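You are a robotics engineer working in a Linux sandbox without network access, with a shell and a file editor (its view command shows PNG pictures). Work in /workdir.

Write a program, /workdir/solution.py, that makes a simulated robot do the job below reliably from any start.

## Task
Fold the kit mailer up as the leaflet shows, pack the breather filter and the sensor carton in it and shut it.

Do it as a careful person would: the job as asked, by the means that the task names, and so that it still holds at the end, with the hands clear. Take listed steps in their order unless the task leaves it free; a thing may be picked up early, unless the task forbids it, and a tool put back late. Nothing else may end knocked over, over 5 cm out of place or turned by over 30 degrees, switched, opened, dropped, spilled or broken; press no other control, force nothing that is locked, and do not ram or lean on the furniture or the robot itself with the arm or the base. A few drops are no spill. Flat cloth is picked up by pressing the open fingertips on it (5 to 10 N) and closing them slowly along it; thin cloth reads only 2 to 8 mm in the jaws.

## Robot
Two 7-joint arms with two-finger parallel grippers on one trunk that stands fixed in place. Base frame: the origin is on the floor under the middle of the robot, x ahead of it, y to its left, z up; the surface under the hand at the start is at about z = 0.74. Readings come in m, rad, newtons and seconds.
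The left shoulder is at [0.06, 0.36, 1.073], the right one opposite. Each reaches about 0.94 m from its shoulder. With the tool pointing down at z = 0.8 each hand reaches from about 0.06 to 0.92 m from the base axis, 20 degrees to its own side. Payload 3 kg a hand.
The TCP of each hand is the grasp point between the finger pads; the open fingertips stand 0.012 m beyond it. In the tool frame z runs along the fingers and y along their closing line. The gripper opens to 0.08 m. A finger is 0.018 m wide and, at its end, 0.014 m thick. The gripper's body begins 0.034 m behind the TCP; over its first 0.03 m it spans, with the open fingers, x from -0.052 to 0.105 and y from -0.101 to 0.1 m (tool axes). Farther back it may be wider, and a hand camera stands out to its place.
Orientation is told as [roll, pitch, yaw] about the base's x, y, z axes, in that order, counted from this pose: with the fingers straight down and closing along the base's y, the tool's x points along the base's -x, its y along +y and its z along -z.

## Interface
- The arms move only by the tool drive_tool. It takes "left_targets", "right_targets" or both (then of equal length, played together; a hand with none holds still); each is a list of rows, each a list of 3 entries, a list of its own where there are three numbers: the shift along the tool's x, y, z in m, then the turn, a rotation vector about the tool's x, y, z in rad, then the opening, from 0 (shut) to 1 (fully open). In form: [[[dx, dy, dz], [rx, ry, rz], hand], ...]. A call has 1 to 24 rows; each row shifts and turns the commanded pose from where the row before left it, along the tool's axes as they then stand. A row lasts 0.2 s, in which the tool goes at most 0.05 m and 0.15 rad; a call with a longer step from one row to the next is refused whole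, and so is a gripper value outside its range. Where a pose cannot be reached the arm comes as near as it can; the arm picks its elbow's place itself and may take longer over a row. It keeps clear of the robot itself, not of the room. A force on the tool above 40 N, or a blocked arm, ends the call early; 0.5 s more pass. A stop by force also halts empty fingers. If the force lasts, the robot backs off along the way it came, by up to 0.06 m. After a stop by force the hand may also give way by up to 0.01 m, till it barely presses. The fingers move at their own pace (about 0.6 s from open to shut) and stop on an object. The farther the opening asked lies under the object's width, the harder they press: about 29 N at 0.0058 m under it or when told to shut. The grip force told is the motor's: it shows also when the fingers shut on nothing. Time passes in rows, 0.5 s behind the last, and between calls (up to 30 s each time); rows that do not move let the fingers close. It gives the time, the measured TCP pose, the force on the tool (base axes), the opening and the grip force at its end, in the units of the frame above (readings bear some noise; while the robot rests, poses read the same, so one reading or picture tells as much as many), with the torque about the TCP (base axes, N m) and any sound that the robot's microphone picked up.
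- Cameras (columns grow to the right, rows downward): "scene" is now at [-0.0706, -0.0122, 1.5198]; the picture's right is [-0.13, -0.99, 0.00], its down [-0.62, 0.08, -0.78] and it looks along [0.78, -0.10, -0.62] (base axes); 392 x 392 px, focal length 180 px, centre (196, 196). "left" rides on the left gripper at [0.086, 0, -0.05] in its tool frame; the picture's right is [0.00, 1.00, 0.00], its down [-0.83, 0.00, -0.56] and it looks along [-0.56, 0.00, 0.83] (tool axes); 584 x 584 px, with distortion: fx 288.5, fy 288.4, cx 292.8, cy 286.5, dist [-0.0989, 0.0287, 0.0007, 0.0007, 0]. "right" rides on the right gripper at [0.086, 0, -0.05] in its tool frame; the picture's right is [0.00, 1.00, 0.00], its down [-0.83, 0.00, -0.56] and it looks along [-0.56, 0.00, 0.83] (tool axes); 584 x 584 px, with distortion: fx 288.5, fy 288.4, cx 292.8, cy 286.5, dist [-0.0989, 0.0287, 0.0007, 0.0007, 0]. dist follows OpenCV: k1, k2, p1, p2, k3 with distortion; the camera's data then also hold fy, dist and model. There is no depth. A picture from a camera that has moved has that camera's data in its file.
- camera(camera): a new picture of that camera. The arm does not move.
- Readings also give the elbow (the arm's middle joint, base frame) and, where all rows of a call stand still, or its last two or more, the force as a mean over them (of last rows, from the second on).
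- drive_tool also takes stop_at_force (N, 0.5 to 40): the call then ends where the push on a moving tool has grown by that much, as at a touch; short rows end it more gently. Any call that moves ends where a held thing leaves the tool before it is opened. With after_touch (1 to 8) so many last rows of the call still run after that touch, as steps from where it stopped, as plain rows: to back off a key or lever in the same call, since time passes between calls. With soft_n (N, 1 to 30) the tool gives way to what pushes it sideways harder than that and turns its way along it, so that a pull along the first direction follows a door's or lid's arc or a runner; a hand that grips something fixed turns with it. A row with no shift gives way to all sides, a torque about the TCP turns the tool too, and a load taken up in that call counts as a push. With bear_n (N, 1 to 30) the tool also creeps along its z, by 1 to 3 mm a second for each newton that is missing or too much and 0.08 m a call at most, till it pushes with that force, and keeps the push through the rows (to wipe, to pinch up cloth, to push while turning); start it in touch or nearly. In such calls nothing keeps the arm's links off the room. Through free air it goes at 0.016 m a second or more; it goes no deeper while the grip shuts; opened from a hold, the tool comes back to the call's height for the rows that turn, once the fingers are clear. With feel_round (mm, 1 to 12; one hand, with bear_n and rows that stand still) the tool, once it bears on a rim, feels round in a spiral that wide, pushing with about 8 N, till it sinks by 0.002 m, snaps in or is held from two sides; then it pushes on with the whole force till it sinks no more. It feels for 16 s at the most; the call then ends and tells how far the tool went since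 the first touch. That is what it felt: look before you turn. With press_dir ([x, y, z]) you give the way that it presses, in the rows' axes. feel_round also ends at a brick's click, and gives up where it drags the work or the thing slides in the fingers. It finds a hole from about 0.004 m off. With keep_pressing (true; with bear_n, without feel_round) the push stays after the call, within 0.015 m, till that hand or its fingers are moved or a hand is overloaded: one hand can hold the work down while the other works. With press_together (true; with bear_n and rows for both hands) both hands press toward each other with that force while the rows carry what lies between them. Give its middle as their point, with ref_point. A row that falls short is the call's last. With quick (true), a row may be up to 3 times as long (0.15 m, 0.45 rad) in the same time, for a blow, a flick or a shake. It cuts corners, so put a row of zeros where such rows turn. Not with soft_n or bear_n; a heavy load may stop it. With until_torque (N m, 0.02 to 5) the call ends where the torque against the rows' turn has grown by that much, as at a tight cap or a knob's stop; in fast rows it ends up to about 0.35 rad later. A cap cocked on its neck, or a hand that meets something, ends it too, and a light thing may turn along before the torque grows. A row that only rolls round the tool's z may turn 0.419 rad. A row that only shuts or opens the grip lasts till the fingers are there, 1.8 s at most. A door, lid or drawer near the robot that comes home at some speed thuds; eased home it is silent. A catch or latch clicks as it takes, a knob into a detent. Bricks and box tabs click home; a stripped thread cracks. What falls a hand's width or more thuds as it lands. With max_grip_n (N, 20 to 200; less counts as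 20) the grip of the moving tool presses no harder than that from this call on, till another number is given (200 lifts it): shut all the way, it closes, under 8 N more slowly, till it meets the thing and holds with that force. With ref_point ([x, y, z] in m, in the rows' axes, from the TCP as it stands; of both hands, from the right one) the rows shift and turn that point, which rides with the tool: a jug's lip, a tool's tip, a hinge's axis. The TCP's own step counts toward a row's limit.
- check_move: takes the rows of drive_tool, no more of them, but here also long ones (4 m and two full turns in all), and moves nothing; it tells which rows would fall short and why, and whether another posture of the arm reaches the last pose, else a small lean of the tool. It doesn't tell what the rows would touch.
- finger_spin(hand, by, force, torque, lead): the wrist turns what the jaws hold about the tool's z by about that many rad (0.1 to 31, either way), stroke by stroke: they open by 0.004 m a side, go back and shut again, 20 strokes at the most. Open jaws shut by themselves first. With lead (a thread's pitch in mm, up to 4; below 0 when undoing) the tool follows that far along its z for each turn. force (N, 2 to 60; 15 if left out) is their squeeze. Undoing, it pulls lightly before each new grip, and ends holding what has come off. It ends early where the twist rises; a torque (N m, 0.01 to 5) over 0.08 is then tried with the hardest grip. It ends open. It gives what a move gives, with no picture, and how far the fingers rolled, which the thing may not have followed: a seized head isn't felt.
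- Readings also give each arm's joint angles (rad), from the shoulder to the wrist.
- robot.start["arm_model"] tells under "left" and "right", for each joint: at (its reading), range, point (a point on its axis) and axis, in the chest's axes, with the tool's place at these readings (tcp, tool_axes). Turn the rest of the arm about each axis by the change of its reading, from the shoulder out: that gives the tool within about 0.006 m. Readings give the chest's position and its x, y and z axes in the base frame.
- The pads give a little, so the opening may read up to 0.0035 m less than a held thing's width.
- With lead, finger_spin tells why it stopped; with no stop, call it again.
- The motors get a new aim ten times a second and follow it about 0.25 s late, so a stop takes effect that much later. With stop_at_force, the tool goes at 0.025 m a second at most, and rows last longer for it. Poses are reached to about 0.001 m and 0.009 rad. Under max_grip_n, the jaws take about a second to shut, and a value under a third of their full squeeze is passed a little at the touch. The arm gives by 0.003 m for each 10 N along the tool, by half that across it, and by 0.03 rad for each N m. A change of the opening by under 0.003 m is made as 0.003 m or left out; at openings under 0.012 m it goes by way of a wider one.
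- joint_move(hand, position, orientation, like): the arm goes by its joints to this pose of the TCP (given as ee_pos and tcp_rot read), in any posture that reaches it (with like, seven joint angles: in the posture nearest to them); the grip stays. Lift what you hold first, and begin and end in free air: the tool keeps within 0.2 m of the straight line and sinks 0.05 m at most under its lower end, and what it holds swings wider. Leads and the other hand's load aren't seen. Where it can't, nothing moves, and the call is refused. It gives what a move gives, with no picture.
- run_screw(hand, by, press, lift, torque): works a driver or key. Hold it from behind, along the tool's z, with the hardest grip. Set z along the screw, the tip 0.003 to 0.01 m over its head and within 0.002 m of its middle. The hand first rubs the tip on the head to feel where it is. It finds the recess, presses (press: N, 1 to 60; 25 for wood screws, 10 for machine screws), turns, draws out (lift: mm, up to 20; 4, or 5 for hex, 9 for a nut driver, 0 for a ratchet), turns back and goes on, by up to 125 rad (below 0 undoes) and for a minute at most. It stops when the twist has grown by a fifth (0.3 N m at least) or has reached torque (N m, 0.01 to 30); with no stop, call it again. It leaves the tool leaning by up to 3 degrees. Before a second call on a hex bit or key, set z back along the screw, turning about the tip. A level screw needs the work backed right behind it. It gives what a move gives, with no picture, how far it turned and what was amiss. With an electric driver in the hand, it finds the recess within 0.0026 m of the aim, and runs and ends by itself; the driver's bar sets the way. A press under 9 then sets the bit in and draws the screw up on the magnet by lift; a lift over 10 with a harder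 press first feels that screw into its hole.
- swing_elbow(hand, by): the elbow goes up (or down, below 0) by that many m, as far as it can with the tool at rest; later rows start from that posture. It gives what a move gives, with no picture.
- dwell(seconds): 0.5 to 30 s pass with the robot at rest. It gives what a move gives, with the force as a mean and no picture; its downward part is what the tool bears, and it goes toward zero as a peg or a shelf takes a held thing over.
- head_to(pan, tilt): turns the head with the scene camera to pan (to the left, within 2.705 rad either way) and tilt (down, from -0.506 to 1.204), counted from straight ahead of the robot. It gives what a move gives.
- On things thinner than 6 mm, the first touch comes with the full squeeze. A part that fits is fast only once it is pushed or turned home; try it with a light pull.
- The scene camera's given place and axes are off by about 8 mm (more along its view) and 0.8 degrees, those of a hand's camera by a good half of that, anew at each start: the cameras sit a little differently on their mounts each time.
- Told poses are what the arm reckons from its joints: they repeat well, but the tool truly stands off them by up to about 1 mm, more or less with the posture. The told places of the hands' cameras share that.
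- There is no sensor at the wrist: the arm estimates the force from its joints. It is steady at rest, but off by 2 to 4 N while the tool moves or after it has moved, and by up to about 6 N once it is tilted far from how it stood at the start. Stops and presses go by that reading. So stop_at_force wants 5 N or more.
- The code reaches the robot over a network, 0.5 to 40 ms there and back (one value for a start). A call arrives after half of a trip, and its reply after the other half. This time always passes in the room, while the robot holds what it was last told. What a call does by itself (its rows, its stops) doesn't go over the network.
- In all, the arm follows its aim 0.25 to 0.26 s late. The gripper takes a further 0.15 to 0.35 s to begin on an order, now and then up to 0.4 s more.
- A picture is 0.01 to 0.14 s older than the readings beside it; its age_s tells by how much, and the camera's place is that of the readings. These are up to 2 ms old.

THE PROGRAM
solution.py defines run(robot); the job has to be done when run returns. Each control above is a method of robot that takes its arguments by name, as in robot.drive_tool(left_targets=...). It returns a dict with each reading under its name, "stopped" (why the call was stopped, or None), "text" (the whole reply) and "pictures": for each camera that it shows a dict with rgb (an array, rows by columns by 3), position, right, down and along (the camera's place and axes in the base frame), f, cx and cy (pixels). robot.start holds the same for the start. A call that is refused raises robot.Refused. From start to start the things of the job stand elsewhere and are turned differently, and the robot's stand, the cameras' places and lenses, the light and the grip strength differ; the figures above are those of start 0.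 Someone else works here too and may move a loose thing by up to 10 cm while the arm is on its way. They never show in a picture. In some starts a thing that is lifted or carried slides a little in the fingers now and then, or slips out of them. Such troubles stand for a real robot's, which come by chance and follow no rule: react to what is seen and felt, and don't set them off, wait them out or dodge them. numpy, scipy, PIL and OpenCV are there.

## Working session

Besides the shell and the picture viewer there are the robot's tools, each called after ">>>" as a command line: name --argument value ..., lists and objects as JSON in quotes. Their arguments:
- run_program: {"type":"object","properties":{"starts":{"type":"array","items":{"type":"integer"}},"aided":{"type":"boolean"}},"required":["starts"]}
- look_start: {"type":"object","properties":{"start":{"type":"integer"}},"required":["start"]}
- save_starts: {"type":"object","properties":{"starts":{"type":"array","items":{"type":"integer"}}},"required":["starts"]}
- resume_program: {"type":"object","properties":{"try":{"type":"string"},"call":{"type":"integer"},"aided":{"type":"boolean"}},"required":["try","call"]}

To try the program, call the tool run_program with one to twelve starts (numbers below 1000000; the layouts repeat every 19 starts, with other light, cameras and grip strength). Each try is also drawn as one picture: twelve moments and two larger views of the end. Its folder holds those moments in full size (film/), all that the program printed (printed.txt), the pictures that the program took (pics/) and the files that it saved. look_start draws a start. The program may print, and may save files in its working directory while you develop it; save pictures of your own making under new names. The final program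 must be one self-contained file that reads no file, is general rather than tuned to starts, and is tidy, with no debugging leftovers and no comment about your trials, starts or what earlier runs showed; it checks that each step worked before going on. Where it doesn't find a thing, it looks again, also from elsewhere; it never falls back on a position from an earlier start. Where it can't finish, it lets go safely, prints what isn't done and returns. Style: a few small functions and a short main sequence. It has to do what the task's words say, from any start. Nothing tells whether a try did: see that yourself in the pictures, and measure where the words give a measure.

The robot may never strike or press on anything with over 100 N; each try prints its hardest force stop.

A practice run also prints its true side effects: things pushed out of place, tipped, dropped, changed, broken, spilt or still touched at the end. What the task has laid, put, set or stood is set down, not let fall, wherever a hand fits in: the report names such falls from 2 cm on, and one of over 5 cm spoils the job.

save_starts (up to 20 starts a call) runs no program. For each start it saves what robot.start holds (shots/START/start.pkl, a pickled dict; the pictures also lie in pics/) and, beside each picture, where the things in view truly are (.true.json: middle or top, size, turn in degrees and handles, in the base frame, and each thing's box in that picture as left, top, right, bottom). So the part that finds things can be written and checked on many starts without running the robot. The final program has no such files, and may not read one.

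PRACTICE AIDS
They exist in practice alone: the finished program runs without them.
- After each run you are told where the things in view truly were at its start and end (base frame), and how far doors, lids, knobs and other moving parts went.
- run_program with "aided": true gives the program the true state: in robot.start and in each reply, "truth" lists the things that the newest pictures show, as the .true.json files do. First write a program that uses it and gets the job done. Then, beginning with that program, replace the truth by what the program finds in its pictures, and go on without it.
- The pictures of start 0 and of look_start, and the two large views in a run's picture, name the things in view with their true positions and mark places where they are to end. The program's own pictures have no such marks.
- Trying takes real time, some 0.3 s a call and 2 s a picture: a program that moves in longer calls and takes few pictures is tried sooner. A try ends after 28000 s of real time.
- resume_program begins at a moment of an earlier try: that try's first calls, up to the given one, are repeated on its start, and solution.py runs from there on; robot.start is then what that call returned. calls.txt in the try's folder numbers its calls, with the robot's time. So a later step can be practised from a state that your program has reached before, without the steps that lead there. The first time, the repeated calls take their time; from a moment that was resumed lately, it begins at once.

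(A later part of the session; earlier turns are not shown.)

>>> run_program --starts '[7,13,10,8,18,0]' --aided true

```text
start 7: the program ran to its end; ended at 146 s after 77 calls; force stops 1, the hardest at 40 N; side effects: none; picture: runs/096_start7/film.png
truly, at the start (base frame, m): kit mailer middle [0.393, 0.014, 0.741], turned -118.0 degrees; breather filter middle [0.605, 0.224, 0.76], turned -116.0 degrees; kit mailer inside top [0.396, 0.012, 0.743], turned -118.0 degrees; sensor carton middle [0.591, -0.316, 0.754], turned -40.0 degrees; kit mailer tuck flap middle [0.645, -0.123, 0.741], turned to -0.0 degrees (shut 90.0, open 0.0); kit mailer right lid wing middle [0.508, -0.185, 0.741], turned to 0.0 degrees (shut 90.0, open 0.0); kit mailer left inner wall middle [0.492, 0.198, 0.741], turned to 0.0 degrees (shut 90.0, open 0.0); kit mailer left wall top middle [0.476, 0.168, 0.741], turned to 0.0 degrees (shut 90.0, open 0.0); kit mailer lid middle [0.564, -0.079, 0.741], turned to -0.0 degrees (shut 90.0, open 0.0); kit mailer left outer wall middle [0.459, 0.137, 0.741], turned to 0.0 degrees (shut 90.0, open 0.0); kit mailer left back ear middle [0.542, 0.087, 0.741], turned to 0.0 degrees (shut 90.0, open 0.0); kit mailer left front ear middle [0.372, 0.179, 0.741], turned to -0.0 degrees (shut 90.0, open 0.0); kit mailer right back ear middle [0.413, -0.151, 0.741], turned to 0.0 degrees (shut 90.0, open 0.0); kit mailer back wall middle [0.479, -0.033, 0.741], turned to -0.0 degrees (shut 90.0, open 0.0); kit mailer left lid wing middle [0.622, 0.027, 0.741], turned to 0.0 degrees (shut 90.0, open 0.0); leaflet middle [0.844, 0.006, 0.873], turned -89.0 degrees
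truly, at the end (base frame, m): kit mailer middle [0.36, 0.028, 0.742], turned -90.0 degrees; breather filter middle [0.589, 0.431, 0.76], turned -116.0 degrees; kit mailer inside top [0.364, 0.028, 0.743], turned -90.0 degrees; sensor carton middle [0.592, -0.429, 0.754], turned 0.0 degrees; kit mailer left wall top middle [0.36, 0.203, 0.742], turned to 0.0 degrees (shut 90.0, open 0.0); kit mailer left back ear middle [0.457, 0.163, 0.742], turned to 0.0 degrees (shut 90.0, open 0.0); kit mailer left inner wall middle [0.359, 0.237, 0.742], turned to 0.0 degrees (shut 90.0, open 0.0); kit mailer left outer wall middle [0.36, 0.168, 0.742], turned to 0.0 degrees (shut 90.0, open 0.0); kit mailer left front ear middle [0.284, 0.162, 0.771], turned to -10.5 degrees (shut 90.0, open 0.0); kit mailer left lid wing middle [0.556, 0.149, 0.742], turned to 0.1 degrees (shut 90.0, open 0.0); kit mailer back wall middle [0.458, 0.028, 0.742], turned to -0.0 degrees (shut 90.0, open 0.0); kit mailer front wall middle [0.289, 0.027, 0.772], turned to 81.8 degrees (shut 90.0, open 0.0); kit mailer lid middle [0.555, 0.028, 0.742], turned to 0.1 degrees (shut 90.0, open 0.0); kit mailer tuck flap middle [0.648, 0.029, 0.742], turned to 0.0 degrees (shut 90.0, open 0.0); kit mailer right back ear middle [0.458, -0.107, 0.742], turned to 0.0 degrees (shut 90.0, open 0.0); kit mailer right outer wall middle [0.361, -0.112, 0.742], turned to 0.0 degrees (shut 90.0, open 0.0)
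truly, parts that move: kit mailer tuck flap turns from 90 (shut) to 0 (open) degrees: -0 at the start, -0 to -0 on the way, 0 at the end; kit mailer right lid wing turns from 90 (shut) to 0 (open) degrees: 0 at the start, 0 to 0 on the way, 0 at the end; kit mailer left inner wall turns from 90 (shut) to 0 (open) degrees: 0 at the start, 0 to 0 on the way, 0 at the end; kit mailer left wall top turns from 90 (shut) to 0 (open) degrees: 0 at the start, 0 to 0 on the way, 0 at the end; kit mailer lid turns from 90 (shut) to 0 (open) degrees: -0 at the start, -0 to 0.3 on the way, 0.1 at the end; kit mailer left outer wall turns from 90 (shut) to 0 (open) degrees: 0 at the start, 0 to 0 on the way, 0 at the end; kit mailer left back ear turns from 90 (shut) to 0 (open) degrees: 0 at the start, 0 to 0 on the way, 0 at the end; kit mailer left front ear turns from 90 (shut) to 0 (open) degrees: -0 at the start, -25.8 to -0 on the way, -10.5 at the end
lay the blank square: a hand did not get to its place

start 13: the program ran to its end; ended at 727 s after 342 calls; force stops 0; side effects: none; picture: runs/096_start13/film.png
truly, at the start (base frame, m): kit mailer middle [0.535, 0.051, 0.741], turned -60.0 degrees; breather filter middle [0.862, 0.405, 0.76], turned -38.0 degrees; kit mailer inside top [0.539, 0.053, 0.743], turned -60.0 degrees; sensor carton middle [0.811, -0.165, 0.754], turned -27.0 degrees
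truly, at the end (base frame, m): kit mailer left wall top middle [0.532, 0.123, 0.805], turned to 86.7 degrees (shut 90.0, open 0.0); kit mailer left outer wall middle [0.532, 0.127, 0.773], turned to 89.6 degrees (shut 90.0, open 0.0); kit mailer left inner wall middle [0.532, 0.12, 0.774], turned to 92.6 degrees (shut 90.0, open 0.0); kit mailer left lid wing middle [0.532, 0.115, 0.779], turned to 89.3 degrees (shut 90.0, open 0.0); kit mailer right wall top middle [0.539, -0.087, 0.805], turned to 86.0 degrees (shut 90.0, open 0.0); kit mailer right outer wall middle [0.539, -0.09, 0.773], turned to 89.6 degrees (shut 90.0, open 0.0); kit mailer right inner wall middle [0.539, -0.083, 0.774], turned to 93.3 degrees (shut 90.0, open 0.0); kit mailer lid middle [0.536, 0.018, 0.802], turned to 91.0 degrees (shut 90.0, open 0.0); kit mailer front wall middle [0.468, 0.016, 0.773], turned to 89.3 degrees (shut 90.0, open 0.0); kit mailer tuck flap middle [0.471, 0.016, 0.772], turned to 88.6 degrees (shut 90.0, open 0.0); kit mailer back wall middle [0.601, 0.02, 0.773], turned to 91.1 degrees (shut 90.0, open 0.0)
truly, parts that move: kit mailer left back ear turns from 90 (shut) to 0 (open) degrees: 0 at the start, -40.6 to 157.3 on the way, 89.6 at the end; kit mailer left inner wall turns from 90 (shut) to 0 (open) degrees: 0 at the start, 0 to 107.9 on the way, 92.6 at the end; kit mailer left lid wing turns from 90 (shut) to 0 (open) degrees: 0 at the start, 0 to 149.5 on the way, 89.3 at the end; kit mailer left outer wall turns from 90 (shut) to 0 (open) degrees: 0 at the start, 0 to 90.4 on the way, 89.6 at the end; kit mailer right front ear turns from 90 (shut) to 0 (open) degrees: -0 at the start, -25.2 to 166.9 on the way, 89.6 at the end; kit mailer right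 inner wall turns from 90 (shut) to 0 (open) degrees: 0 at the start, 0 to 109.5 on the way, 93.3 at the end; kit mailer lid turns from 90 (shut) to 0 (open) degrees: -0 at the start, -14 to 91 on the way, 91 at the end; kit mailer left front ear turns from 90 (shut) to 0 (open) degrees: -0 at the start, -27.9 to 167.9 on the way, 89.6 at the end

start 10: the program ran to its end; ended at 738 s after 344 calls; force stops 1, the hardest at 40 N; side effects: none; picture: runs/096_start10/film.png
truly, at the start (base frame, m): kit mailer middle [0.532, 0.044, 0.741], turned 91.0 degrees; breather filter middle [0.748, 0.299, 0.76], turned -73.0 degrees; kit mailer inside top [0.528, 0.044, 0.743], turned 91.0 degrees; sensor carton middle [0.458, -0.287, 0.754], turned 132.0 degrees; kit mailer right inner wall middle [0.53, 0.253, 0.741], turned to 0.0 degrees (shut 90.0, open 0.0); kit mailer right wall top middle [0.531, 0.219, 0.741], turned to 0.0 degrees (shut 90.0, open 0.0); kit mailer right outer wall middle [0.531, 0.184, 0.741], turned to 0.0 degrees (shut 90.0, open 0.0); kit mailer right front ear middle [0.628, 0.179, 0.741], turned to -0.0 degrees (shut 90.0, open 0.0); kit mailer left inner wall middle [0.534, -0.165, 0.741], turned to 0.0 degrees (shut 90.0, open 0.0); kit mailer right back ear middle [0.434, 0.178, 0.741], turned to 0.0 degrees (shut 90.0, open 0.0); kit mailer left wall top middle [0.534, -0.131, 0.741], turned to 0.0 degrees (shut 90.0, open 0.0); kit mailer left outer wall middle [0.534, -0.096, 0.741], turned to 0.0 degrees (shut 90.0, open 0.0); kit mailer left front ear middle [0.63, -0.09, 0.741], turned to -0.0 degrees (shut 90.0, open 0.0); kit mailer left back ear middle [0.437, -0.092, 0.741], turned to 0.0 degrees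 (shut 90.0, open 0.0); kit mailer right lid wing middle [0.335, 0.162, 0.741], turned to 0.0 degrees (shut 90.0, open 0.0); kit mailer front wall middle [0.63, 0.045, 0.741], turned to 0.0 degrees (shut 90.0, open 0.0)
truly, at the end (base frame, m): kit mailer left wall top middle [0.544, 0.121, 0.805], turned to 90.4 degrees (shut 90.0, open 0.0); kit mailer left outer wall middle [0.544, 0.124, 0.773], turned to 89.6 degrees (shut 90.0, open 0.0); kit mailer left inner wall middle [0.545, 0.117, 0.773], turned to 89.0 degrees (shut 90.0, open 0.0); kit mailer left lid wing middle [0.544, 0.113, 0.779], turned to 89.9 degrees (shut 90.0, open 0.0); kit mailer right wall top middle [0.547, -0.089, 0.805], turned to 81.0 degrees (shut 90.0, open 0.0); kit mailer right outer wall middle [0.547, -0.093, 0.773], turned to 89.6 degrees (shut 90.0, open 0.0); kit mailer right inner wall middle [0.547, -0.086, 0.775], turned to 98.3 degrees (shut 90.0, open 0.0); kit mailer lid middle [0.546, 0.016, 0.802], turned to 90.9 degrees (shut 90.0, open 0.0); kit mailer front wall middle [0.479, 0.015, 0.773], turned to 89.3 degrees (shut 90.0, open 0.0); kit mailer tuck flap middle [0.482, 0.015, 0.772], turned to 88.7 degrees (shut 90.0, open 0.0)
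truly, parts that move: kit mailer right inner wall turns from 90 (shut) to 0 (open) degrees: 0 at the start, 0 to 106.4 on the way, 98.3 at the end; kit mailer right wall top turns from 90 (shut) to 0 (open) degrees: 0 at the start, -0.3 to 90.8 on the way, 81 at the end; kit mailer right outer wall turns from 90 (shut) to 0 (open) degrees: 0 at the start, -5.7 to 90.5 on the way, 89.6 at the end; kit mailer right front ear turns from 90 (shut) to 0 (open) degrees: -0 at the start, -25.8 to 167.4 on the way, 89.6 at the end; kit mailer left inner wall turns from 90 (shut) to 0 (open) degrees: 0 at the start, 0 to 109.2 on the way, 89 at the end; kit mailer right back ear turns from 90 (shut) to 0 (open) degrees: 0 at the start, -38.7 to 154.5 on the way, 89.6 at the end; kit mailer left wall top turns from 90 (shut) to 0 (open) degrees: 0 at the start, 0 to 99.5 on the way, 90.4 at the end; kit mailer left outer wall turns from 90 (shut) to 0 (open) degrees: 0 at the start, 0 to 90.4 on the way, 89.6 at the end

start 8: the program ran to its end; ended at 738 s after 345 calls; force stops 1, the hardest at 40 N; side effects: none; picture: runs/096_start8/film.png
truly, at the start (base frame, m): kit mailer middle [0.444, -0.102, 0.741], turned -123.0 degrees; breather filter middle [0.569, 0.263, 0.76], turned -19.0 degrees; kit mailer inside top [0.447, -0.104, 0.743], turned -123.0 degrees; sensor carton middle [0.569, -0.448, 0.754], turned -150.0 degrees; kit mailer right lid wing middle [0.543, -0.31, 0.741], turned to 0.0 degrees (shut 90.0, open 0.0); kit mailer left inner wall middle [0.557, 0.074, 0.741], turned to 0.0 degrees (shut 90.0, open 0.0); kit mailer left wall top middle [0.539, 0.045, 0.741], turned to 0.0 degrees (shut 90.0, open 0.0); kit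 mailer right back ear middle [0.452, -0.268, 0.741], turned to 0.0 degrees (shut 90.0, open 0.0); kit mailer left outer wall middle [0.52, 0.016, 0.741], turned to 0.0 degrees (shut 90.0, open 0.0); kit mailer left front ear middle [0.436, 0.064, 0.741], turned to -0.0 degrees (shut 90.0, open 0.0); kit mailer lid middle [0.607, -0.207, 0.741], turned to -0.0 degrees (shut 90.0, open 0.0); kit mailer left back ear middle [0.598, -0.041, 0.741], turned to 0.0 degrees (shut 90.0, open 0.0); kit mailer back wall middle [0.527, -0.155, 0.741], turned to -0.0 degrees (shut 90.0, open 0.0); kit mailer right outer wall middle [0.368, -0.22, 0.741], turned to 0.0 degrees (shut 90.0, open 0.0); kit mailer right wall top middle [0.349, -0.249, 0.741], turned to 0.0 degrees (shut 90.0, open 0.0); kit mailer tuck flap middle [0.685, -0.258, 0.741], turned to -0.0 degrees (shut 90.0, open 0.0)
truly, at the end (base frame, m): kit mailer left wall top middle [0.547, 0.12, 0.805], turned to 82.5 degrees (shut 90.0, open 0.0); kit mailer left outer wall middle [0.547, 0.123, 0.773], turned to 89.6 degrees (shut 90.0, open 0.0); kit mailer left inner wall middle [0.547, 0.116, 0.774], turned to 96.8 degrees (shut 90.0, open 0.0); kit mailer left lid wing middle [0.547, 0.112, 0.779], turned to 89.8 degrees (shut 90.0, open 0.0); kit mailer right wall top middle [0.545, -0.091, 0.805], turned to 85.4 degrees (shut 90.0, open 0.0); kit mailer right outer wall middle [0.545, -0.094, 0.773], turned to 89.6 degrees (shut 90.0, open 0.0); kit mailer right inner wall middle [0.545, -0.087, 0.774], turned to 94.0 degrees (shut 90.0, open 0.0); kit mailer lid middle [0.546, 0.015, 0.802], turned to 90.9 degrees (shut 90.0, open 0.0); kit mailer front wall middle [0.479, 0.015, 0.773], turned to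 89.3 degrees (shut 90.0, open 0.0); kit mailer tuck flap middle [0.482, 0.015, 0.772], turned to 88.7 degrees (shut 90.0, open 0.0)
truly, parts that move: kit mailer right lid wing turns from 90 (shut) to 0 (open) degrees: 0 at the start, -0.2 to 150.4 on the way, 89.9 at the end; kit mailer left inner wall turns from 90 (shut) to 0 (open) degrees: 0 at the start, 0 to 111.4 on the way, 96.8 at the end; kit mailer left wall top turns from 90 (shut) to 0 (open) degrees: 0 at the start, 0 to 99.4 on the way, 82.5 at the end; kit mailer right back ear turns from 90 (shut) to 0 (open) degrees: 0 at the start, -38.6 to 156.7 on the way, 89.6 at the end; kit mailer left outer wall turns from 90 (shut) to 0 (open) degrees: 0 at the start, 0 to 90.4 on the way, 89.6 at the end; kit mailer left front ear turns from 90 (shut) to 0 (open) degrees: -0 at the start, -26 to 164.1 on the way, 89.6 at the end; kit mailer lid turns from 90 (shut) to 0 (open) degrees: -0 at the start, -15 to 90.9 on the way, 90.9 at the end; kit mailer left back ear turns from 90 (shut) to 0 (open) degrees: 0 at the start, -38.6 to 156.2 on the way, 89.6 at the end

start 18: the program ran to its end; ended at 707 s after 327 calls; force stops 1, the hardest at 40 N; side effects: none; picture: runs/096_start18/film.png
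truly, at the start (base frame, m): kit mailer middle [0.498, 0.097, 0.741], turned -54.0 degrees; breather filter middle [0.825, 0.341, 0.76], turned 87.0 degrees; kit mailer inside top [0.501, 0.099, 0.743], turned -54.0 degrees; sensor carton middle [0.704, -0.174, 0.754], turned 171.0 degrees; kit mailer right inner wall middle [0.621, -0.072, 0.741], turned to 0.0 degrees (shut 90.0, open 0.0); kit mailer right wall top middle [0.601, -0.044, 0.741], turned to 0.0 degrees (shut 90.0, open 0.0); kit mailer right outer wall middle [0.58, -0.016, 0.741], turned to 0.0 degrees (shut 90.0, open 0.0); kit mailer right front ear middle [0.499, -0.069, 0.741], turned to -0.0 degrees (shut 90.0, open 0.0); kit mailer right back ear middle [0.655, 0.045, 0.741], turned to 0.0 degrees (shut 90.0, open 0.0); kit mailer right lid wing middle [0.727, 0.115, 0.741], turned to 0.0 degrees (shut 90.0, open 0.0); kit mailer front wall middle [0.419, 0.039, 0.741], turned to 0.0 degrees (shut 90.0, open 0.0); kit mailer back wall middle [0.577, 0.155, 0.741], turned to -0.0 degrees (shut 90.0, open 0.0); clipboard middle [0.94, -0.36, 0.749], turned -85.0 degrees
truly, at the end (base frame, m): kit mailer middle [0.532, 0.016, 0.741], turned -90.0 degrees; breather filter middle [0.533, 0.06, 0.763], turned 87.0 degrees; kit mailer inside top [0.536, 0.016, 0.743], turned -90.0 degrees; sensor carton middle [0.53, -0.028, 0.757], turned -178.0 degrees; kit mailer tuck flap middle [0.585, 0.016, 0.956], turned to 39.4 degrees (shut 90.0, open 0.0); kit mailer right lid wing middle [0.577, -0.086, 0.872], turned to 77.5 degrees (shut 90.0, open 0.0); kit mailer left lid wing middle [0.576, 0.113, 0.872], turned to 89.5 degrees (shut 90.0, open 0.0); kit mailer lid middle [0.6, 0.016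, 0.869], turned to -2.3 degrees (shut 90.0, open 0.0); kit mailer right wall top middle [0.532, -0.09, 0.805], turned to 85.9 degrees (shut 90.0, open 0.0); kit mailer left wall top middle [0.531, 0.121, 0.805], turned to 86.6 degrees (shut 90.0, open 0.0); kit mailer right outer wall middle [0.532, -0.093, 0.773], turned to 89.6 degrees (shut 90.0, open 0.0); kit mailer right inner wall middle [0.532, -0.086, 0.774], turned to 93.4 degrees (shut 90.0, open 0.0); kit mailer left outer wall middle [0.531, 0.124, 0.773], turned to 89.6 degrees (shut 90.0, open 0.0); kit mailer left inner wall middle [0.531, 0.117, 0.774], turned to 92.7 degrees (shut 90.0, open 0.0); kit mailer back wall middle [0.598, 0.016, 0.773], turned to 90.4 degrees (shut 90.0, open 0.0); kit mailer front wall middle [0.465, 0.015, 0.773], turned to 89.7 degrees (shut 90.0, open 0.0)
truly, parts that move: kit mailer right inner wall turns from 90 (shut) to 0 (open) degrees: 0 at the start, 0 to 109.5 on the way, 93.4 at the end; kit mailer right wall top turns from 90 (shut) to 0 (open) degrees: 0 at the start, -0.3 to 92.2 on the way, 85.9 at the end; kit mailer right outer wall turns from 90 (shut) to 0 (open) degrees: 0 at the start, -6.5 to 90.4 on the way, 89.6 at the end; kit mailer right front ear turns from 90 (shut) to 0 (open) degrees: -0 at the start, -26.7 to 166.9 on the way, 89.6 at the end; kit mailer right back ear turns from 90 (shut) to 0 (open) degrees: 0 at the start, -38.7 to 156 on the way, 89.6 at the end; kit mailer right lid wing turns from 90 (shut) to 0 (open) degrees: 0 at the start, -1 to 149.9 on the way, 77.5 at the end; kit mailer front wall turns from 90 (shut) to 0 (open) degrees: 0 at the start, 0 to 147.3 on the way, 89.7 at the end; kit mailer back wall turns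 from 90 (shut) to 0 (open) degrees: -0 at the start, -0.1 to 151.1 on the way, 90.4 at the end
fold the flap: the right wing crease stands at 79 degrees

start 0: the program ran to its end; ended at 717 s after 340 calls; force stops 0; side effects: none; picture: runs/096_start0/film.png
truly, at the start (base frame, m): kit mailer middle [0.53, 0.05, 0.741], turned -93.0 degrees; breather filter middle [0.686, 0.25, 0.76], turned 163.0 degrees; kit mailer inside top [0.534, 0.05, 0.743], turned -93.0 degrees; sensor carton middle [0.662, -0.178, 0.754], turned 0.0 degrees; kit mailer right back ear middle [0.62, -0.089, 0.741], turned to 0.0 degrees (shut 90.0, open 0.0); kit mailer right inner wall middle [0.519, -0.159, 0.741], turned to 0.0 degrees (shut 90.0, open 0.0); kit mailer right wall top middle [0.521, -0.124, 0.741], turned to 0.0 degrees (shut 90.0, open 0.0); kit mailer right lid wing middle [0.72, -0.08, 0.741], turned to 0.0 degrees (shut 90.0, open 0.0); kit mailer right outer wall middle [0.523, -0.09, 0.741], turned to 0.0 degrees (shut 90.0, open 0.0); kit mailer left front ear middle [0.44, 0.19, 0.741], turned to -0.0 degrees (shut 90.0, open 0.0); kit mailer left outer wall middle [0.537, 0.19, 0.741], turned to 0.0 degrees (shut 90.0, open 0.0); kit mailer left wall top middle [0.538, 0.225, 0.741], turned to 0.0 degrees (shut 90.0, open 0.0); kit mailer left inner wall middle [0.54, 0.259, 0.741], turned to 0.0 degrees (shut 90.0, open 0.0); kit mailer back wall middle [0.628, 0.045, 0.741], turned to -0.0 degrees (shut 90.0, open 0.0); kit mailer right front ear middle [0.426, -0.08, 0.741], turned to -0.0 degrees (shut 90.0, open 0.0); kit mailer lid middle [0.724, 0.041, 0.741], turned to -0.0 degrees (shut 90.0, open 0.0)
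truly, at the end (base frame, m): kit mailer left wall top middle [0.537, 0.119, 0.805], turned to 89.0 degrees (shut 90.0, open 0.0); kit mailer left outer wall middle [0.537, 0.122, 0.773], turned to 89.6 degrees (shut 90.0, open 0.0); kit mailer left inner wall middle [0.537, 0.115, 0.774], turned to 90.3 degrees (shut 90.0, open 0.0); kit mailer left lid wing middle [0.537, 0.111, 0.779], turned to 89.6 degrees (shut 90.0, open 0.0); kit mailer right wall top middle [0.534, -0.091, 0.805], turned to 89.5 degrees (shut 90.0, open 0.0); kit mailer right outer wall middle [0.534, -0.095, 0.773], turned to 89.6 degrees (shut 90.0, open 0.0); kit mailer right inner wall middle [0.534, -0.088, 0.774], turned to 89.8 degrees (shut 90.0, open 0.0); kit mailer right lid wing middle [0.534, -0.083, 0.779], turned to 90.4 degrees (shut 90.0, open 0.0); kit mailer lid middle [0.536, 0.014, 0.802], turned to 91.0 degrees (shut 90.0, open 0.0)
truly, parts that move: kit mailer right back ear turns from 90 (shut) to 0 (open) degrees: 0 at the start, -41.3 to 156.4 on the way, 89.6 at the end; kit mailer right inner wall turns from 90 (shut) to 0 (open) degrees: 0 at the start, 0 to 108.1 on the way, 89.8 at the end; kit mailer right wall top turns from 90 (shut) to 0 (open) degrees: 0 at the start, -0.3 to 92.7 on the way, 89.5 at the end; kit mailer right lid wing turns from 90 (shut) to 0 (open) degrees: 0 at the start, -1.3 to 151.2 on the way, 90.4 at the end; kit mailer right outer wall turns from 90 (shut) to 0 (open) degrees: 0 at the start, -2.7 to 90.4 on the way, 89.6 at the end; kit mailer left front ear turns from 90 (shut) to 0 (open) degrees: -0 at the start, -24.3 to 166 on the way, 89.6 at the end; kit mailer left outer wall turns from 90 (shut) to 0 (open) degrees: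 0 at the start, -0.1 to 90.4 on the way, 89.6 at the end; kit mailer left wall top turns from 90 (shut) to 0 (open) degrees: 0 at the start, 0 to 99.3 on the way, 89 at the end
```

```bash
cd /workdir; for D in $(ls -d runs/* | tail -6); do echo $D; grep -c . $D/log.txt; grep " ! \|PRINT\|DONE" $D/log.txt | grep -v "heard: click" | cut -c1-190; grep "^==" $D/log.txt | tail -1; grep -A12 Traceback $D/printed.txt; done
```

```text
runs/096_start0
131
  236 ! roll_side:950 stopped in row 14 (left hand): the held thing left the tool; the commanded pose is now the measured one
DONE 717.2 {'rbe': 90, 'ri': 90, 'rt': 90, 'rw': 90, 'ro': 90, 'lfe': 90, 'lo': 90, 'lt': 89, 'li': 90, 'back': 91, 'rfe': 90, 'lid': 91, 'lbe': 90, 'lw': 90, 'front': 89, 'flap': 89} {'filt
== 16 shut the lid call 322 t=676
runs/096_start10
137
  50 ! prise_up:663 stopped in row 14 (left hand): the force on the tool passed its limit at 40 N (the readings are from after the stop); the commanded pose is now the me
  240 ! roll_side:950 stopped in row 14 (left hand): the held thing left the tool; the commanded pose is now the measured one
DONE 738.5 {'ri': 98, 'rt': 81, 'ro': 90, 'rfe': 90, 'li': 89, 'rbe': 90, 'lt': 90, 'lo': 90, 'lfe': 90, 'lbe': 90, 'rw': 90, 'front': 89, 'back': 91, 'lw': 90, 'lid': 91, 'flap': 89} {'filt
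== 16 shut the lid call 326 t=697
runs/096_start13
131
DONE 726.6 {'lbe': 90, 'li': 93, 'lw': 89, 'lo': 90, 'rfe': 90, 'ri': 93, 'lid': 91, 'lfe': 90, 'back': 91, 'flap': 89, 'ro': 90, 'front': 89, 'rbe': 90, 'lt': 87, 'rt': 86, 'rw': 89} {'filt
== 16 shut the lid call 324 t=686
runs/096_start18
130
  50 ! prise_up:663 stopped in row 17 (left hand): the force on the tool passed its limit at 40 N (the readings are from after the stop); the commanded pose is now the me
  238 ! roll_side:950 stopped in row 11 (left hand): the held thing left the tool; the commanded pose is now the measured one
PRINT fold the flap: the right wing crease stands at 79 degrees
== 15 fold the flap call 316 t=686
runs/096_start7
26
  51 ! prise_up:664 stopped in row 2 (right hand): the force on the tool passed its limit at 40 N (the readings are from after the stop); the commanded pose is now the me
  76 ! let_go:784 left hand out of reach, approached as far as the arm can: row 5 (row 5: joint 5, 6 at its end (1 is at the shoulder); short by 0.018 m and 0.0 rad)
PRINT lay the blank square: a hand did not get to its place
== 4 lay the blank square call 65 t=123
runs/096_start8
139
  50 ! prise_up:663 stopped in row 14 (right hand): the force on the tool passed its limit at 40 N (the readings are from after the stop); the commanded pose is now the m
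  205 ! roll_side:950 stopped in row 11 (right hand): the held thing left the tool; the commanded pose is now the measured one
DONE 738.1 {'rw': 90, 'li': 97, 'lt': 82, 'rbe': 90, 'lo': 90, 'lfe': 90, 'lid': 91, 'lbe': 90, 'back': 91, 'ro': 90, 'rt': 85, 'flap': 89, 'ri': 94, 'rfe': 90, 'lw': 90, 'front': 89} {'filt
== 16 shut the lid call 327 t=696
```

```bash
cd /workdir; cut -c1-200 runs/096_start7/log.txt; echo; cut -c1-170 runs/096_start18/log.txt | grep -v "views_from\|stand_by\|home:\| items \|press_on"
```

```text
== 0 find the blank call 0 t=0
  1 home:251 @[393.1  13.7 -28. ] l[520. 401. 248.] F[-2. -1. -0.] r[ 520. -400.  248.] F[-1.  0. -0.]
  11 items filter [602.2 223.2   0.   48. ] err[-2.8 -0.8] -64 z20 carton [ 580.7 -298.5  139.8   45. ] err[-10.3  17.5] -0 z14
  11 items filter [601.1 219.9   0.   48. ] err[-3.9 -4.1] -64 z20 carton [ 582.7 -307.8  139.9   45. ] err[-8.3  8.2] -0 z14
  11 items filter [603.  224.8   0.   48. ] err[-2.   0.8] -64 z20 carton [ 590.7 -278.2  169.1   45. ] err[-0.3 37.8] 29 z14
  11 items filter [603.  220.2   0.   48. ] err[-2.  -3.8] -64 z20 carton [ 588.4 -314.9  140.2   45. ] err[-2.6  1.1] 0 z14
== 1 stand the carton aside call 11 t=18 edge 254 err [-0.2 -0.6  0.1]
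  13 items filter [603.8 216.5   0.   48. ] err[-1.2 -7.5] -64 z20 carton [ 590.4 -314.1  140.4   45. ] err[-0.6  1.9] 0 z14
  15 items carton [ 589.9 -310.1  140.7   45. ] err[-1.1  5.9] 1 z14
== 2 stand the filter aside call 22 t=40
  24 items filter [606. 224.   0.  48.] err[1. 0.] -64 z20 carton [ 592.5 -386.5  180.    45. ] err[ 0.5 42.5] 0 z14
  26 items filter [601.7 226.    0.   48. ] err[-3.3  2. ] -64 z20
== 3 raise the front wall call 33 t=59
  37 LOOK [392.2  13.4 -28.4] err [-0.5 -0.6  0.1] front=1(0) n=618 2s
  51 ! prise_up:664 stopped in row 2 (right hand): the force on the tool passed its limit at 40 N (the readings are from after the stop); the commanded pose is now the me
  53 prise_up:665 front=54 @[395.   11.6 -29.3] l[-112.   40.   52.] F[-14.   3.   7.]
  54 raise_front:695 lfe=-22 front=145 rfe=-22 l[-39.  39.  28.] F[-8.  1. 17.]
  56 raise_front:697 lfe=-10 front=82 rfe=-12 l[-101.   39.   53.] F[-2. -1. -1.]
  65 LOOK [393.2  10.9 -29.3] err [-0.8 -0.5  0. ] front=81(82) n=605 2s
== 4 lay the blank square call 65 t=123
  68 take_hold:764 front=90 l[-66.  60.  43.] F[-4.  1.  1.] w3/27
  71 slide_to:801 @[359.6  27.   -0.2] l[-124.   17.   44.] F[-3.  1.  1.] w3/27
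  74 let_go:781 front=82 l[-66.  60.  43.] F[-2.  2. -0.]
  76 ! let_go:784 left hand out of reach, approached as far as the arm can: row 5 (row 5: joint 5, 6 at its end (1 is at the shoulder); short by 0.018 m and 0.0 rad)
PRINT lay the blank square: a hand did not get to its place
  76 WITHDRAW

== 0 find the blank call 0 t=0
== 1 stand the carton aside call 11 t=20 edge 355 err [-0.1  0.1 -0.2]
== 2 stand the filter aside call 22 t=42
== 3 raise the front wall call 33 t=62
  37 LOOK [497.4  96.5  36.2] err [-0.3 -0.2 -0.2] front=1(0) n=598 2s
  50 ! prise_up:663 stopped in row 17 (left hand): the force on the tool passed its limit at 40 N (the readings are from after the stop); the commanded pose is now the me
  53 prise_up:665 front=57 r[-111.  -41.   54.] F[-12.  -3.  10.]
  54 raise_front:695 rfe=-25 front=146 lfe=-25 r[-38. -39.  28.] F[-12.   0.  17.]
  56 raise_front:697 rfe=-11 front=82 lfe=-12 r[-101.  -40.   52.] F[2. 1. 1.]
  65 LOOK [497.1  97.5  36.5] err [-0.2 -0.4 -0.1] front=82(82) n=619 2s
== 4 lay the blank square call 65 t=129
  68 take_hold:764 front=90 r[-66. -61.  42.] F[-0.  0.  1.] w3/32
  71 slide_to:801 @[432.4  79.6  -0.3] r[-152.   15.   43.] F[ 1. -0. -1.] w3/32
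  74 let_go:781 front=82 r[-65. -60.  41.] F[-0.  2.  0.]
  83 LOOK [431.7  79.3  -0.2] err [-0.6 -0.3  0.1] lid=0(0) n=524 2s
== 5 raise the back wall call 83 t=157
  96 prise_up:663 @[429.7  79.5   0.6] l[327. -47.   3.] F[10.  4.  1.]
  98 prise_up:665 lid=36 flap=8 l[286. -47. 118.] F[8. 3. 3.]
  99 pull_back_up:720 lid=11 flap=1 l[334. -50.  78.] F[1. 1. 1.] NEAR l.body/flap -12
  102 pull_back_up:723 back=8 lid=24 l[261. -20.  97.] F[ 2. -2. -3.]
  103 pull_back_up:724 flap=34 l[258. -21.  96.] F[-2. -4. -1.] w3/32
  105 pull_back_up:725 ro=-4 back=66 lid=16 flap=6 l[110. -20. 222.] F[-3.  1. -1.] w3/32
  106 pull_back_up:726 ro=-1 back=63 flap=3 l[111. -20. 222.] F[-2.  1. -1.]
  107 pull_back_up:727 back=47 lid=14 l[111. -19. 282.] F[ 0. -1. -1.]
  109 raise_back:743 back=103 lid=22 l[-36. -20. 192.] F[ 2. -3. -0.]
  110 raise_back:744 back=122 lid=19 l[ 33. -20.  58.] F[ 1. -2.  4.] NEAR l.cam/flap -4 NEAR l.cam/lid -3
  111 raise_back:745 rbe=-7 back=141 lbe=-7 lid=15 l[ 29. -21.  34.] F[ 6. -1. 14.]
  112 raise_back:746 rbe=-28 back=149 lbe=-28 lid=11 l[ 25. -21.  28.] F[ 2.  1. 24.]
  114 raise_back:748 rbe=-16 back=122 lbe=-16 l[ 42. -20.  49.] F[ 1. -3.  1.]
  115 raise_back:749 back=89 lid=14 l[170. -20. 284.] F[ 1. -2. -0.]
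  124 LOOK [429.5  79.8   0.3] err [-0.5 -0.2  0.3] back=90(89) lid=13(14) front=79(81) flap=2(1) n=400 3s
== 6 fold the left ears call 124 t=248
  127 take_hold:764 front=90 back=86 r[-66. -60.  42.] F[-1.  0. -0.] w3/32
  130 slide_to:801 @[521.2  14.    0. ] r[  24. -124.   44.] F[-0.  1. -0.] w3/32
  134 LOOK [519.3  15.   -0.3] err [-1.9  1.  -0.3] back=86(86) lid=14(14) n=315 2s
  138 fold_ears:875 lfe=167 l[-41.  64.  35.] F[1. 1. 1.]
  140 fold_ears:877 lfe=92 l[-30. 134.  27.] F[ 0. -0.  0.]
  145 fold_ears:875 back=77 lbe=154 l[43. 65. 35.] F[-1.  4.  0.]
  147 fold_ears:877 lbe=84 l[ 32. 136.  26.] F[0. 2. 2.]
  152 LOOK [522.   13.5  -0.5] err [-0.6 -0.1  0.1] back=77(76) lid=12(14) lfe=90(92) lbe=86(84) n=312 2s
== 7 fold the right ears call 152 t=312
  163 LOOK [524.   13.4  -0.7] err [ 0.2 -0.4 -0.2] back=78(76) lid=11(14) n=312 2s
  167 fold_ears:875 rfe=167 r[-42. -65.  34.] F[-1. -0. -1.]
  169 fold_ears:877 rfe=92 r[ -31. -136.   27.] F[-1. -0. -2.]
  174 fold_ears:875 rbe=156 r[ 43. -66.  34.] F[-2. -0. -1.]
  176 fold_ears:877 rbe=85 r[  31. -137.   27.] F[ 1.  1. -1.]
  181 LOOK [524.7  14.2  -0.4] err [-0.5 -0.2  0.1] back=79(77) lid=12(14) rfe=90(92) rbe=89(85) n=342 2s
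== 8 lock the right side wall call 181 t=376
  184 true_up_back:908 rbe=90 r[  28. -105.   41.] F[-1.  1. -1.] w3/32
  185 true_up_back:909 back=80 r[  25. -105.   39.] F[3. 1. 7.] w3/31
  186 true_up_back:911 back=72 r[  27. -105.   44.] F[-3. -2. 29.] w3/32 NEAR r.link/flap -25 NEAR r.link/lid -30 NEAR r.body/rw -13 NEAR r.link/rw -36
  187 true_up_back:912 back=92 @[528.4  14.    0.2] r[  21. -105.   28.] F[-1.  3.  5.] w3/32
  190 true_up_back:915 rbe=85 back=86 r[  20. -105.   31.] F[-1.  1. -1.] NEAR r.link/flap -14
  191 true_up_back:916 lid=-2 r[   1. -106.  101.] F[-0. -0.  0.]
  195 LOOK [525.1  13.8  -0.6] err [-0.7  0.  -0.1] back=86(86) lid=-3(-2) n=331 2s
  197 roll_side:942 front=82 back=82 @[523.   15.4  -0.5] t8 r[ -34. -268.    2.] F[0. 2. 0.] l[-68.  60.  59.] F[ 0. -0. -2.] w3/32
  199 roll_side:944 ri=4 rt=4 ro=4 front=90 r[ -34. -251.    7.] F[-2. -5.  1.] l[-68.  60.  40.] F[-3.  4. 12.] w3/32
  200 roll_side:945 rt=7 ro=76 r[ -35. -138.  106.] F[ 1. -0. -0.]
  201 roll_side:946 ri=10 rt=12 ro=90 rbe=90 r[ -35. -104.  109.] F[ 1. -3. -2.]
  202 roll_side:947 ri=7 rt=17 r[ -35. -131.  110.] F[-0. -0.  2.]
  203 roll_side:948 ri=13 rt=73 r[ -35. -101.   71.] F[-0.  1.  2.]
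  204 roll_side:949 ri=44 rt=92 back=85 r[-35. -94.  31.] F[0. 1. 2.]
  205 roll_side:950 ri=71 r[ -35. -100.   27.] F[-2.  7.  1.] w20/18
  206 seat_tabs:961 ri=105 rt=70 @[524.4  12.8  -0.3] r[ -35. -105.   29.] F[-2.  3. -1.] w12/26
  207 seat_tabs:961 ri=110 r[ -35. -105.   28.] F[-1.  2. -4.] w10/32
  208 ! seat_tabs:963 heard: click, click
  208 seat_tabs:963 ri=100 rt=81 r[ -34. -106.   28.] F[-3. -0.  8.] w10/32
  209 seat_tabs:964 back=88 r[ -34. -106.   28.] F[-1.  1.  0.]
  210 seat_tabs:966 ri=94 rt=85 r[ -35. -104.   20.] F[-4.  1. 12.]
  216 LOOK [524.3  14.8  -0.5] err [-0.1  0.2 -0.2] lid=-4(-2) n=284 1s
== 9 lock the left side wall call 216 t=455
  219 take_hold:764 @[524.4  15.   -0.2] r[-66. -61.  43.] F[-1.  2. -0.] w3/32
  227 LOOK [524.2  15.3   0.1] err [-0.6 -0.5  0.1] back=89(88) lid=-3(-2) n=291 2s
  231 roll_side:943 @[524.2  12.2  -0.5] l[-34. 252.   1.] F[1. 4. 0.]
  232 roll_side:944 li=5 lt=6 lo=3 l[-34. 250.   6.] F[1. 6. 0.] r[-66. -63.  42.] F[-3. -8. 17.] w3/32
  233 roll_side:945 lbe=88 lo=76 l[-34. 138. 107.] F[1. 3. 1.]
  234 roll_side:946 li=10 lt=14 lo=90 l[-34. 103. 110.] F[ 1.  3. -1.]
  235 roll_side:947 li=6 lt=18 l[-34. 131. 110.] F[2. 2. 1.]
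  236 roll_side:948 li=12 lt=73 l[-34. 100.  71.] F[ 1. -1.  4.]
  237 roll_side:949 li=34 lt=100 l[-34.  93.  31.] F[ 1. -1.  4.]
  238 ! roll_side:950 stopped in row 11 (left hand): the held thing left the tool; the commanded pose is now the measured one
  238 roll_side:950 li=50 l[-34.  93.  27.] F[ 2. -1. -1.]
  239 roll_side:950 li=69 lt=94 @[525.6  16.6  -0.3] l[-35. 101.  26.] F[ 3. -5.  0.] w21/17 r[-65. -59.  42.] F[-2.  0. 14.] w3/31
  240 seat_tabs:961 li=96 lt=75 l[-34. 104.  28.] F[ 3.  0. -2.] w14/26
  241 seat_tabs:961 li=101 lt=72 l[-35. 104.  28.] F[ 3.  1. -1.] w13/21
  242 seat_tabs:961 li=104 lt=76 l[-35. 106.  28.] F[ 4.  2. -5.] w10/32
  243 ! seat_tabs:963 heard: click, click
  243 seat_tabs:963 li=100 lt=81 l[-34. 107.  27.] F[2. 5. 9.] w10/32
  245 seat_tabs:966 li=93 lt=87 l[-34. 104.  20.] F[-0.  0. 13.]
  251 LOOK [524.6  15.    0. ] err [-1.8 -0.8  0.3] lid=-2(-1) n=275 2s
== 10 let go of the tray call 251 t=529
  262 LOOK [523.8  14.6  -0.2] err [-1.2 -0.4  0.4] lid=-2(-1) n=510 2s
== 11 pack the carton call 262 t=547
  271 set_down:596 r[ -1. -42.  20.] F[-1.  0. -0.] NEAR r.body/ri -0
  277 LOOK [523.9  14.7  -0.2] err [-1.1 -0.3  0.3] lid=-2(-1) n=522 2s
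== 12 pack the filter call 277 t=576
  292 LOOK [523.9  14.7  -0.2] err [-1.1 -0.3  0.4] lid=-2(-1) n=529 2s
== 13 fold the left wing call 292 t=603
  295 take_hold:764 lid=1 flap=-0 @[523.6  14.3   0.3] r[ 66. -58. 216.] F[ 0.  1. -1.] w3/32
  299 fold_wing:890 lw=150 @[530.1  17.3  -3.6] l[ 39.  65. 151.] F[-3.  6. -0.]
  301 fold_wing:892 lw=90 l[ 37. 126. 152.] F[0. 2. 1.]
  302 fold_wing:893 @[527.7  15.9  -1.4] l[ 16. 245. 192.] F[2. 2. 1.]
== 14 fold the right wing call 302 t=642
  313 fold_wing:890 rw=150 back=90 @[531.4  12.3   2.3] r[ 38. -63. 150.] F[-5. -4. -1.]
  315 fold_wing:892 rw=83 @[540.    7.1   6.9] r[  35. -123.  149.] F[-4.  0. -3.]
  316 fold_wing:893 rw=78 @[531.7  13.    0.8] r[  17. -244.  191.] F[ 0.  2. -1.]
== 15 fold the flap call 316 t=686
  317 crease_flap:1007 lid=-13 l[107.  59. 214.] F[ 3. -2. 19.] w3/32
  318 crease_flap:1008 flap=81 l[ 80.  59. 199.] F[ 2.  5. 20.] w3/32
  319 crease_flap:1009 lid=-3 flap=40 @[531.4  15.    0.8] l[ 63.  60. 213.] F[1. 4. 3.] w3/32
  326 LOOK [530.2  15.4   0.2] err [-1.4 -0.2 -0.1] lid=-2(-2) flap=40(39) lw=91(90) rw=79(78) n=609 4s
PRINT fold the flap: the right wing crease stands at 79 degrees
  326 WITHDRAW
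```

```bash
cd /workdir && for s in 10 8 13 0; do echo "--- $s"; grep "seat_tabs\|roll_side:9[45][09]\|roll_side:94[234]" runs/096_start$s/log.txt | cut -c1-150; done
```

```text
--- 10
  199 roll_side:942 front=82 back=82 @[523.8  14.    0. ] t8 r[ -35. -267.    3.] F[ 1. -2.  0.] l[-69.  60.  59.] F[-1.  0.  0.] w3/35
  201 roll_side:944 ri=4 rt=4 ro=5 front=90 r[ -35. -250.    7.] F[ 2. -3.  0.] l[-68.  62.  40.] F[-4.  5. 12.] w3/35
  206 roll_side:949 ri=44 rt=91 r[-35. -94.  32.] F[-0. -1.  1.]
  207 roll_side:950 ri=79 rt=87 rfe=90 rbe=90 back=86 r[ -35. -102.   28.] F[-2.  3.  5.] w19/19
  208 seat_tabs:961 ri=106 rt=70 r[ -35. -105.   29.] F[ 2.  2. -3.] w11/24
  209 seat_tabs:961 rt=75 r[ -35. -105.   29.] F[ 3.  1. -7.] w9/35
  210 ! seat_tabs:963 heard: click, click
  210 seat_tabs:963 ri=99 rt=81 r[ -34. -106.   28.] F[ 0. -6.  8.] w11/35
  233 roll_side:943 @[525.6  11.   -0.2] l[-35. 252.   2.] F[ 0.  3. -0.]
  234 roll_side:944 li=4 lt=4 lo=4 l[-35. 250.   6.] F[-1.  3.  0.] r[-68. -62.  44.] F[-2. -9. 18.] w3/35
  239 roll_side:949 li=36 lt=100 l[-35.  94.  31.] F[-1. -2.  5.]
  240 ! roll_side:950 stopped in row 14 (left hand): the held thing left the tool; the commanded pose is now the measured one
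  240 roll_side:950 li=68 lt=93 l[-35.  97.  26.] F[1. 0. 2.] w22/25
  241 roll_side:950 li=87 lt=80 @[527.2  14.2   0. ] l[-35. 101.  27.] F[-1. -3.  3.] w18/17 r[-67. -60.  44.] F[-0. -4. 17.] w3/36
  242 seat_tabs:961 li=109 lt=71 l[-36. 105.  27.] F[-0.  2. -3.] w9/35
  243 ! seat_tabs:963 heard: click, click
  243 seat_tabs:963 li=100 lt=80 l[-34. 106.  27.] F[-3.  9.  9.] w11/35
  244 seat_tabs:964 back=89 l[-35. 105.  22.] F[ 1. -0. -0.]
  245 seat_tabs:966 li=89 lt=90 l[-35. 103.  20.] F[-6. -2. 17.]
--- 8
  197 roll_side:942 back=82 front=82 @[523.6  14.   -0.2] t8 r[ -35. -268.    1.] F[-1.  0. -1.] l[-70.  59.  58.] F[-0. -2. -1.] w3/37
  198 roll_side:943 @[523.6  17.   -0.2] t8 r[ -34. -254.    1.] F[  0. -10.  -2.]
  199 roll_side:944 ro=3 rt=6 ri=6 front=91 r[ -34. -251.    6.] F[ 1. -9. -1.] l[-71.  61.  40.] F[-2.  5. 11.] w3/36
  204 roll_side:949 rt=90 ri=45 r[-34. -94.  30.] F[-0.  0.  3.]
  205 ! roll_side:950 stopped in row 11 (right hand): the held thing left the tool; the commanded pose is now the measured one
  205 roll_side:950 rbe=90 back=86 rt=98 ri=52 r[-34. -94.  26.] F[ 0.  1. -2.]
  206 roll_side:950 rt=92 ri=71 @[524.2  13.2   0. ] l[-71.  57.  39.] F[-1. -0.  6.] w3/37 r[ -35. -102.   27.] F[-0.  4. -1.] w21/21
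  207 seat_tabs:961 rt=72 ri=102 rfe=90 r[ -35. -105.   29.] F[ 1. -2. -4.] w13/29
  208 seat_tabs:961 ri=107 r[ -35. -106.   28.] F[-0. -3. -3.] w11/22
  209 ! seat_tabs:963 heard: click, click
  209 seat_tabs:963 rt=80 ri=101 r[ -34. -107.   27.] F[-1. -5.  5.] w11/37
  211 seat_tabs:966 rt=85 ri=94 r[ -35. -104.   20.] F[-4. -1. 13.]
  232 roll_side:943 @[524.4  11.   -0.2] l[-35. 251.   2.] F[ 0.  3. -1.]
  233 roll_side:944 li=4 lt=4 lo=5 l[-35. 249.   7.] F[-0.  6. -0.] r[-66. -60.  43.] F[-6. -8. 18.] w3/37
  238 roll_side:949 li=35 lt=99 l[-35.  93.  31.] F[ 2. -0.  3.]
  239 roll_side:950 li=74 lt=90 @[526.2  15.    0. ] l[-35. 100.  26.] F[-2. -5.  1.] w20/19
  240 seat_tabs:961 li=108 lt=70 l[-35. 104.  28.] F[-1. -1. -6.] w10/34
  241 seat_tabs:963 li=101 lt=79 l[-34. 106.  27.] F[-2.  3.  3.] w11/35
  243 seat_tabs:961 li=111 lt=69 l[-35. 104.  28.] F[ 0. -0. -8.] w9/37
  244 ! seat_tabs:963 heard: click, click
  244 seat_tabs:963 li=100 lt=80 l[-35. 106.  25.] F[0. 3. 1.] w11/37
  245 seat_tabs:964 back=89 l[-35. 105.  24.] F[ 0. -1. -1.]
  246 seat_tabs:966 li=97 l[-35. 103.  20.] F[-3. -1. 13.]
--- 13
  196 roll_side:942 back=83 front=82 @[518.8  17.    0.8] t8 r[ -34. -268.    2.] F[ 2.  0. -1.] l[-68.  62.  59.] F[-1.  1.  0.] w3/25
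  198 roll_side:944 ri=3 ro=4 front=90 rt=3 r[ -34. -251.    6.] F[ 1. -2. -1.] l[-68.  62.  41.] F[-2.  5. 11.] w3/25
  203 roll_side:949 ri=45 rt=93 r[-35. -95.  31.] F[0. 2. 2.]
  204 roll_side:950 ri=69 back=86 @[519.8  14.    0.6] r[ -35. -100.   26.] F[ 0. 10. -1.] w21/15
  205 seat_tabs:961 ri=105 rt=70 r[ -36. -104.   28.] F[ 2.  5. -2.] w12/16
  206 seat_tabs:961 ri=110 r[ -36. -104.   28.] F[ 1.  7. -5.] w10/25
  207 ! seat_tabs:963 heard: click, click
  207 seat_tabs:963 ri=100 rt=80 r[ -34. -105.   27.] F[1. 2. 7.] w11/25
  209 seat_tabs:966 ri=93 rt=86 @[520.2  16.2   0.6] r[ -35. -104.   20.] F[-4.  0. 13.]
  230 roll_side:943 @[518.8  14.    1. ] l[-35. 252.   2.] F[1. 5. 1.]
  231 roll_side:944 li=5 lo=4 lt=5 l[-35. 250.   6.] F[0. 7. 2.] r[-66. -64.  42.] F[-2. -7. 12.] w3/25
  236 roll_side:949 li=34 lt=99 l[-36.  94.  31.] F[ 1. -1.  3.]
  237 roll_side:950 li=64 lfe=90 l[-36. 100.  27.] F[-0. -5.  1.] w22/20
  238 seat_tabs:961 li=92 lt=78 @[521.4  18.8   0.8] l[-35. 104.  29.] F[-0. -1. -2.] w15/19
  239 seat_tabs:961 li=96 lt=75 l[-36. 104.  29.] F[ 0.  1. -2.] w14/16
  240 seat_tabs:961 li=108 lt=70 l[-35. 105.  29.] F[ 1.  2. -3.] w10/25
  241 ! seat_tabs:963 heard: click, click
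  241 seat_tabs:963 li=101 lt=80 l[-35. 107.  28.] F[-4.  6. 11.] w11/25
  242 seat_tabs:964 back=89 l[-35. 107.  28.] F[-1.  1. -0.]
  243 seat_tabs:966 li=93 lt=87 l[-35. 103.  20.] F[-4. -0. 15.]
--- 0
  196 roll_side:942 back=83 front=82 @[521.4  13.8  -0.2] t8 r[ -35. -268.    2.] F[0. 1. 1.] l[-69.  61.  59.] F[ 0.  1. -0.] w3/29
  198 roll_side:944 ri=4 rt=4 ro=4 front=90 r[ -35. -251.    5.] F[-1. -4. -0.] l[-69.  62.  39.] F[-2.  8. 12.] w3/29
  203 roll_side:949 rbe=90 ri=44 rt=93 r[-35. -95.  30.] F[0. 2. 2.]
  204 roll_side:950 ri=80 rt=86 back=86 @[522.6  11.4  -0.3] r[ -35. -102.   26.] F[-1.  5.  1.] w19/14
  205 seat_tabs:961 ri=108 rt=70 r[ -35. -106.   27.] F[ 0.  1. -4.] w10/29
  206 ! seat_tabs:963 heard: click, click
  206 seat_tabs:963 ri=101 rt=80 r[ -34. -107.   26.] F[-1. -3.  7.] w11/29
  208 seat_tabs:966 ri=90 rt=90 r[ -34. -105.   20.] F[-6.  0. 16.]
  229 roll_side:943 @[523.6  10.4  -0.3] l[-34. 252.   1.] F[ 1.  4. -1.]
  230 roll_side:944 lo=4 lt=4 li=4 l[-34. 250.   5.] F[0. 6. 1.] r[-68. -63.  42.] F[-3. -5. 13.] w3/29
  235 roll_side:949 lt=99 li=37 l[-35.  94.  30.] F[-1. -1.  3.]
  236 ! roll_side:950 stopped in row 14 (left hand): the held thing left the tool; the commanded pose is now the measured one
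  236 roll_side:950 li=60 @[524.4  13.4  -0.3] l[-35.  97.  25.] F[ 0. -1.  1.]
  237 roll_side:950 lt=86 li=80 l[-35. 101.  27.] F[-1. -5.  0.] w19/14 r[-67. -60.  41.] F[ 0. -0. 12.] w3/29
  238 seat_tabs:961 lt=70 li=108 l[-35. 105.  28.] F[-1. -2. -6.] w11/18
  239 ! seat_tabs:963 heard: click, click
  239 seat_tabs:963 lt=80 li=100 l[-34. 106.  26.] F[-1.  3.  5.] w11/30
  240 seat_tabs:964 back=89 l[-34. 106.  27.] F[-0. -1.  1.]
  241 seat_tabs:966 lt=89 li=90 l[-35. 103.  20.] F[-4. -2. 13.]
```

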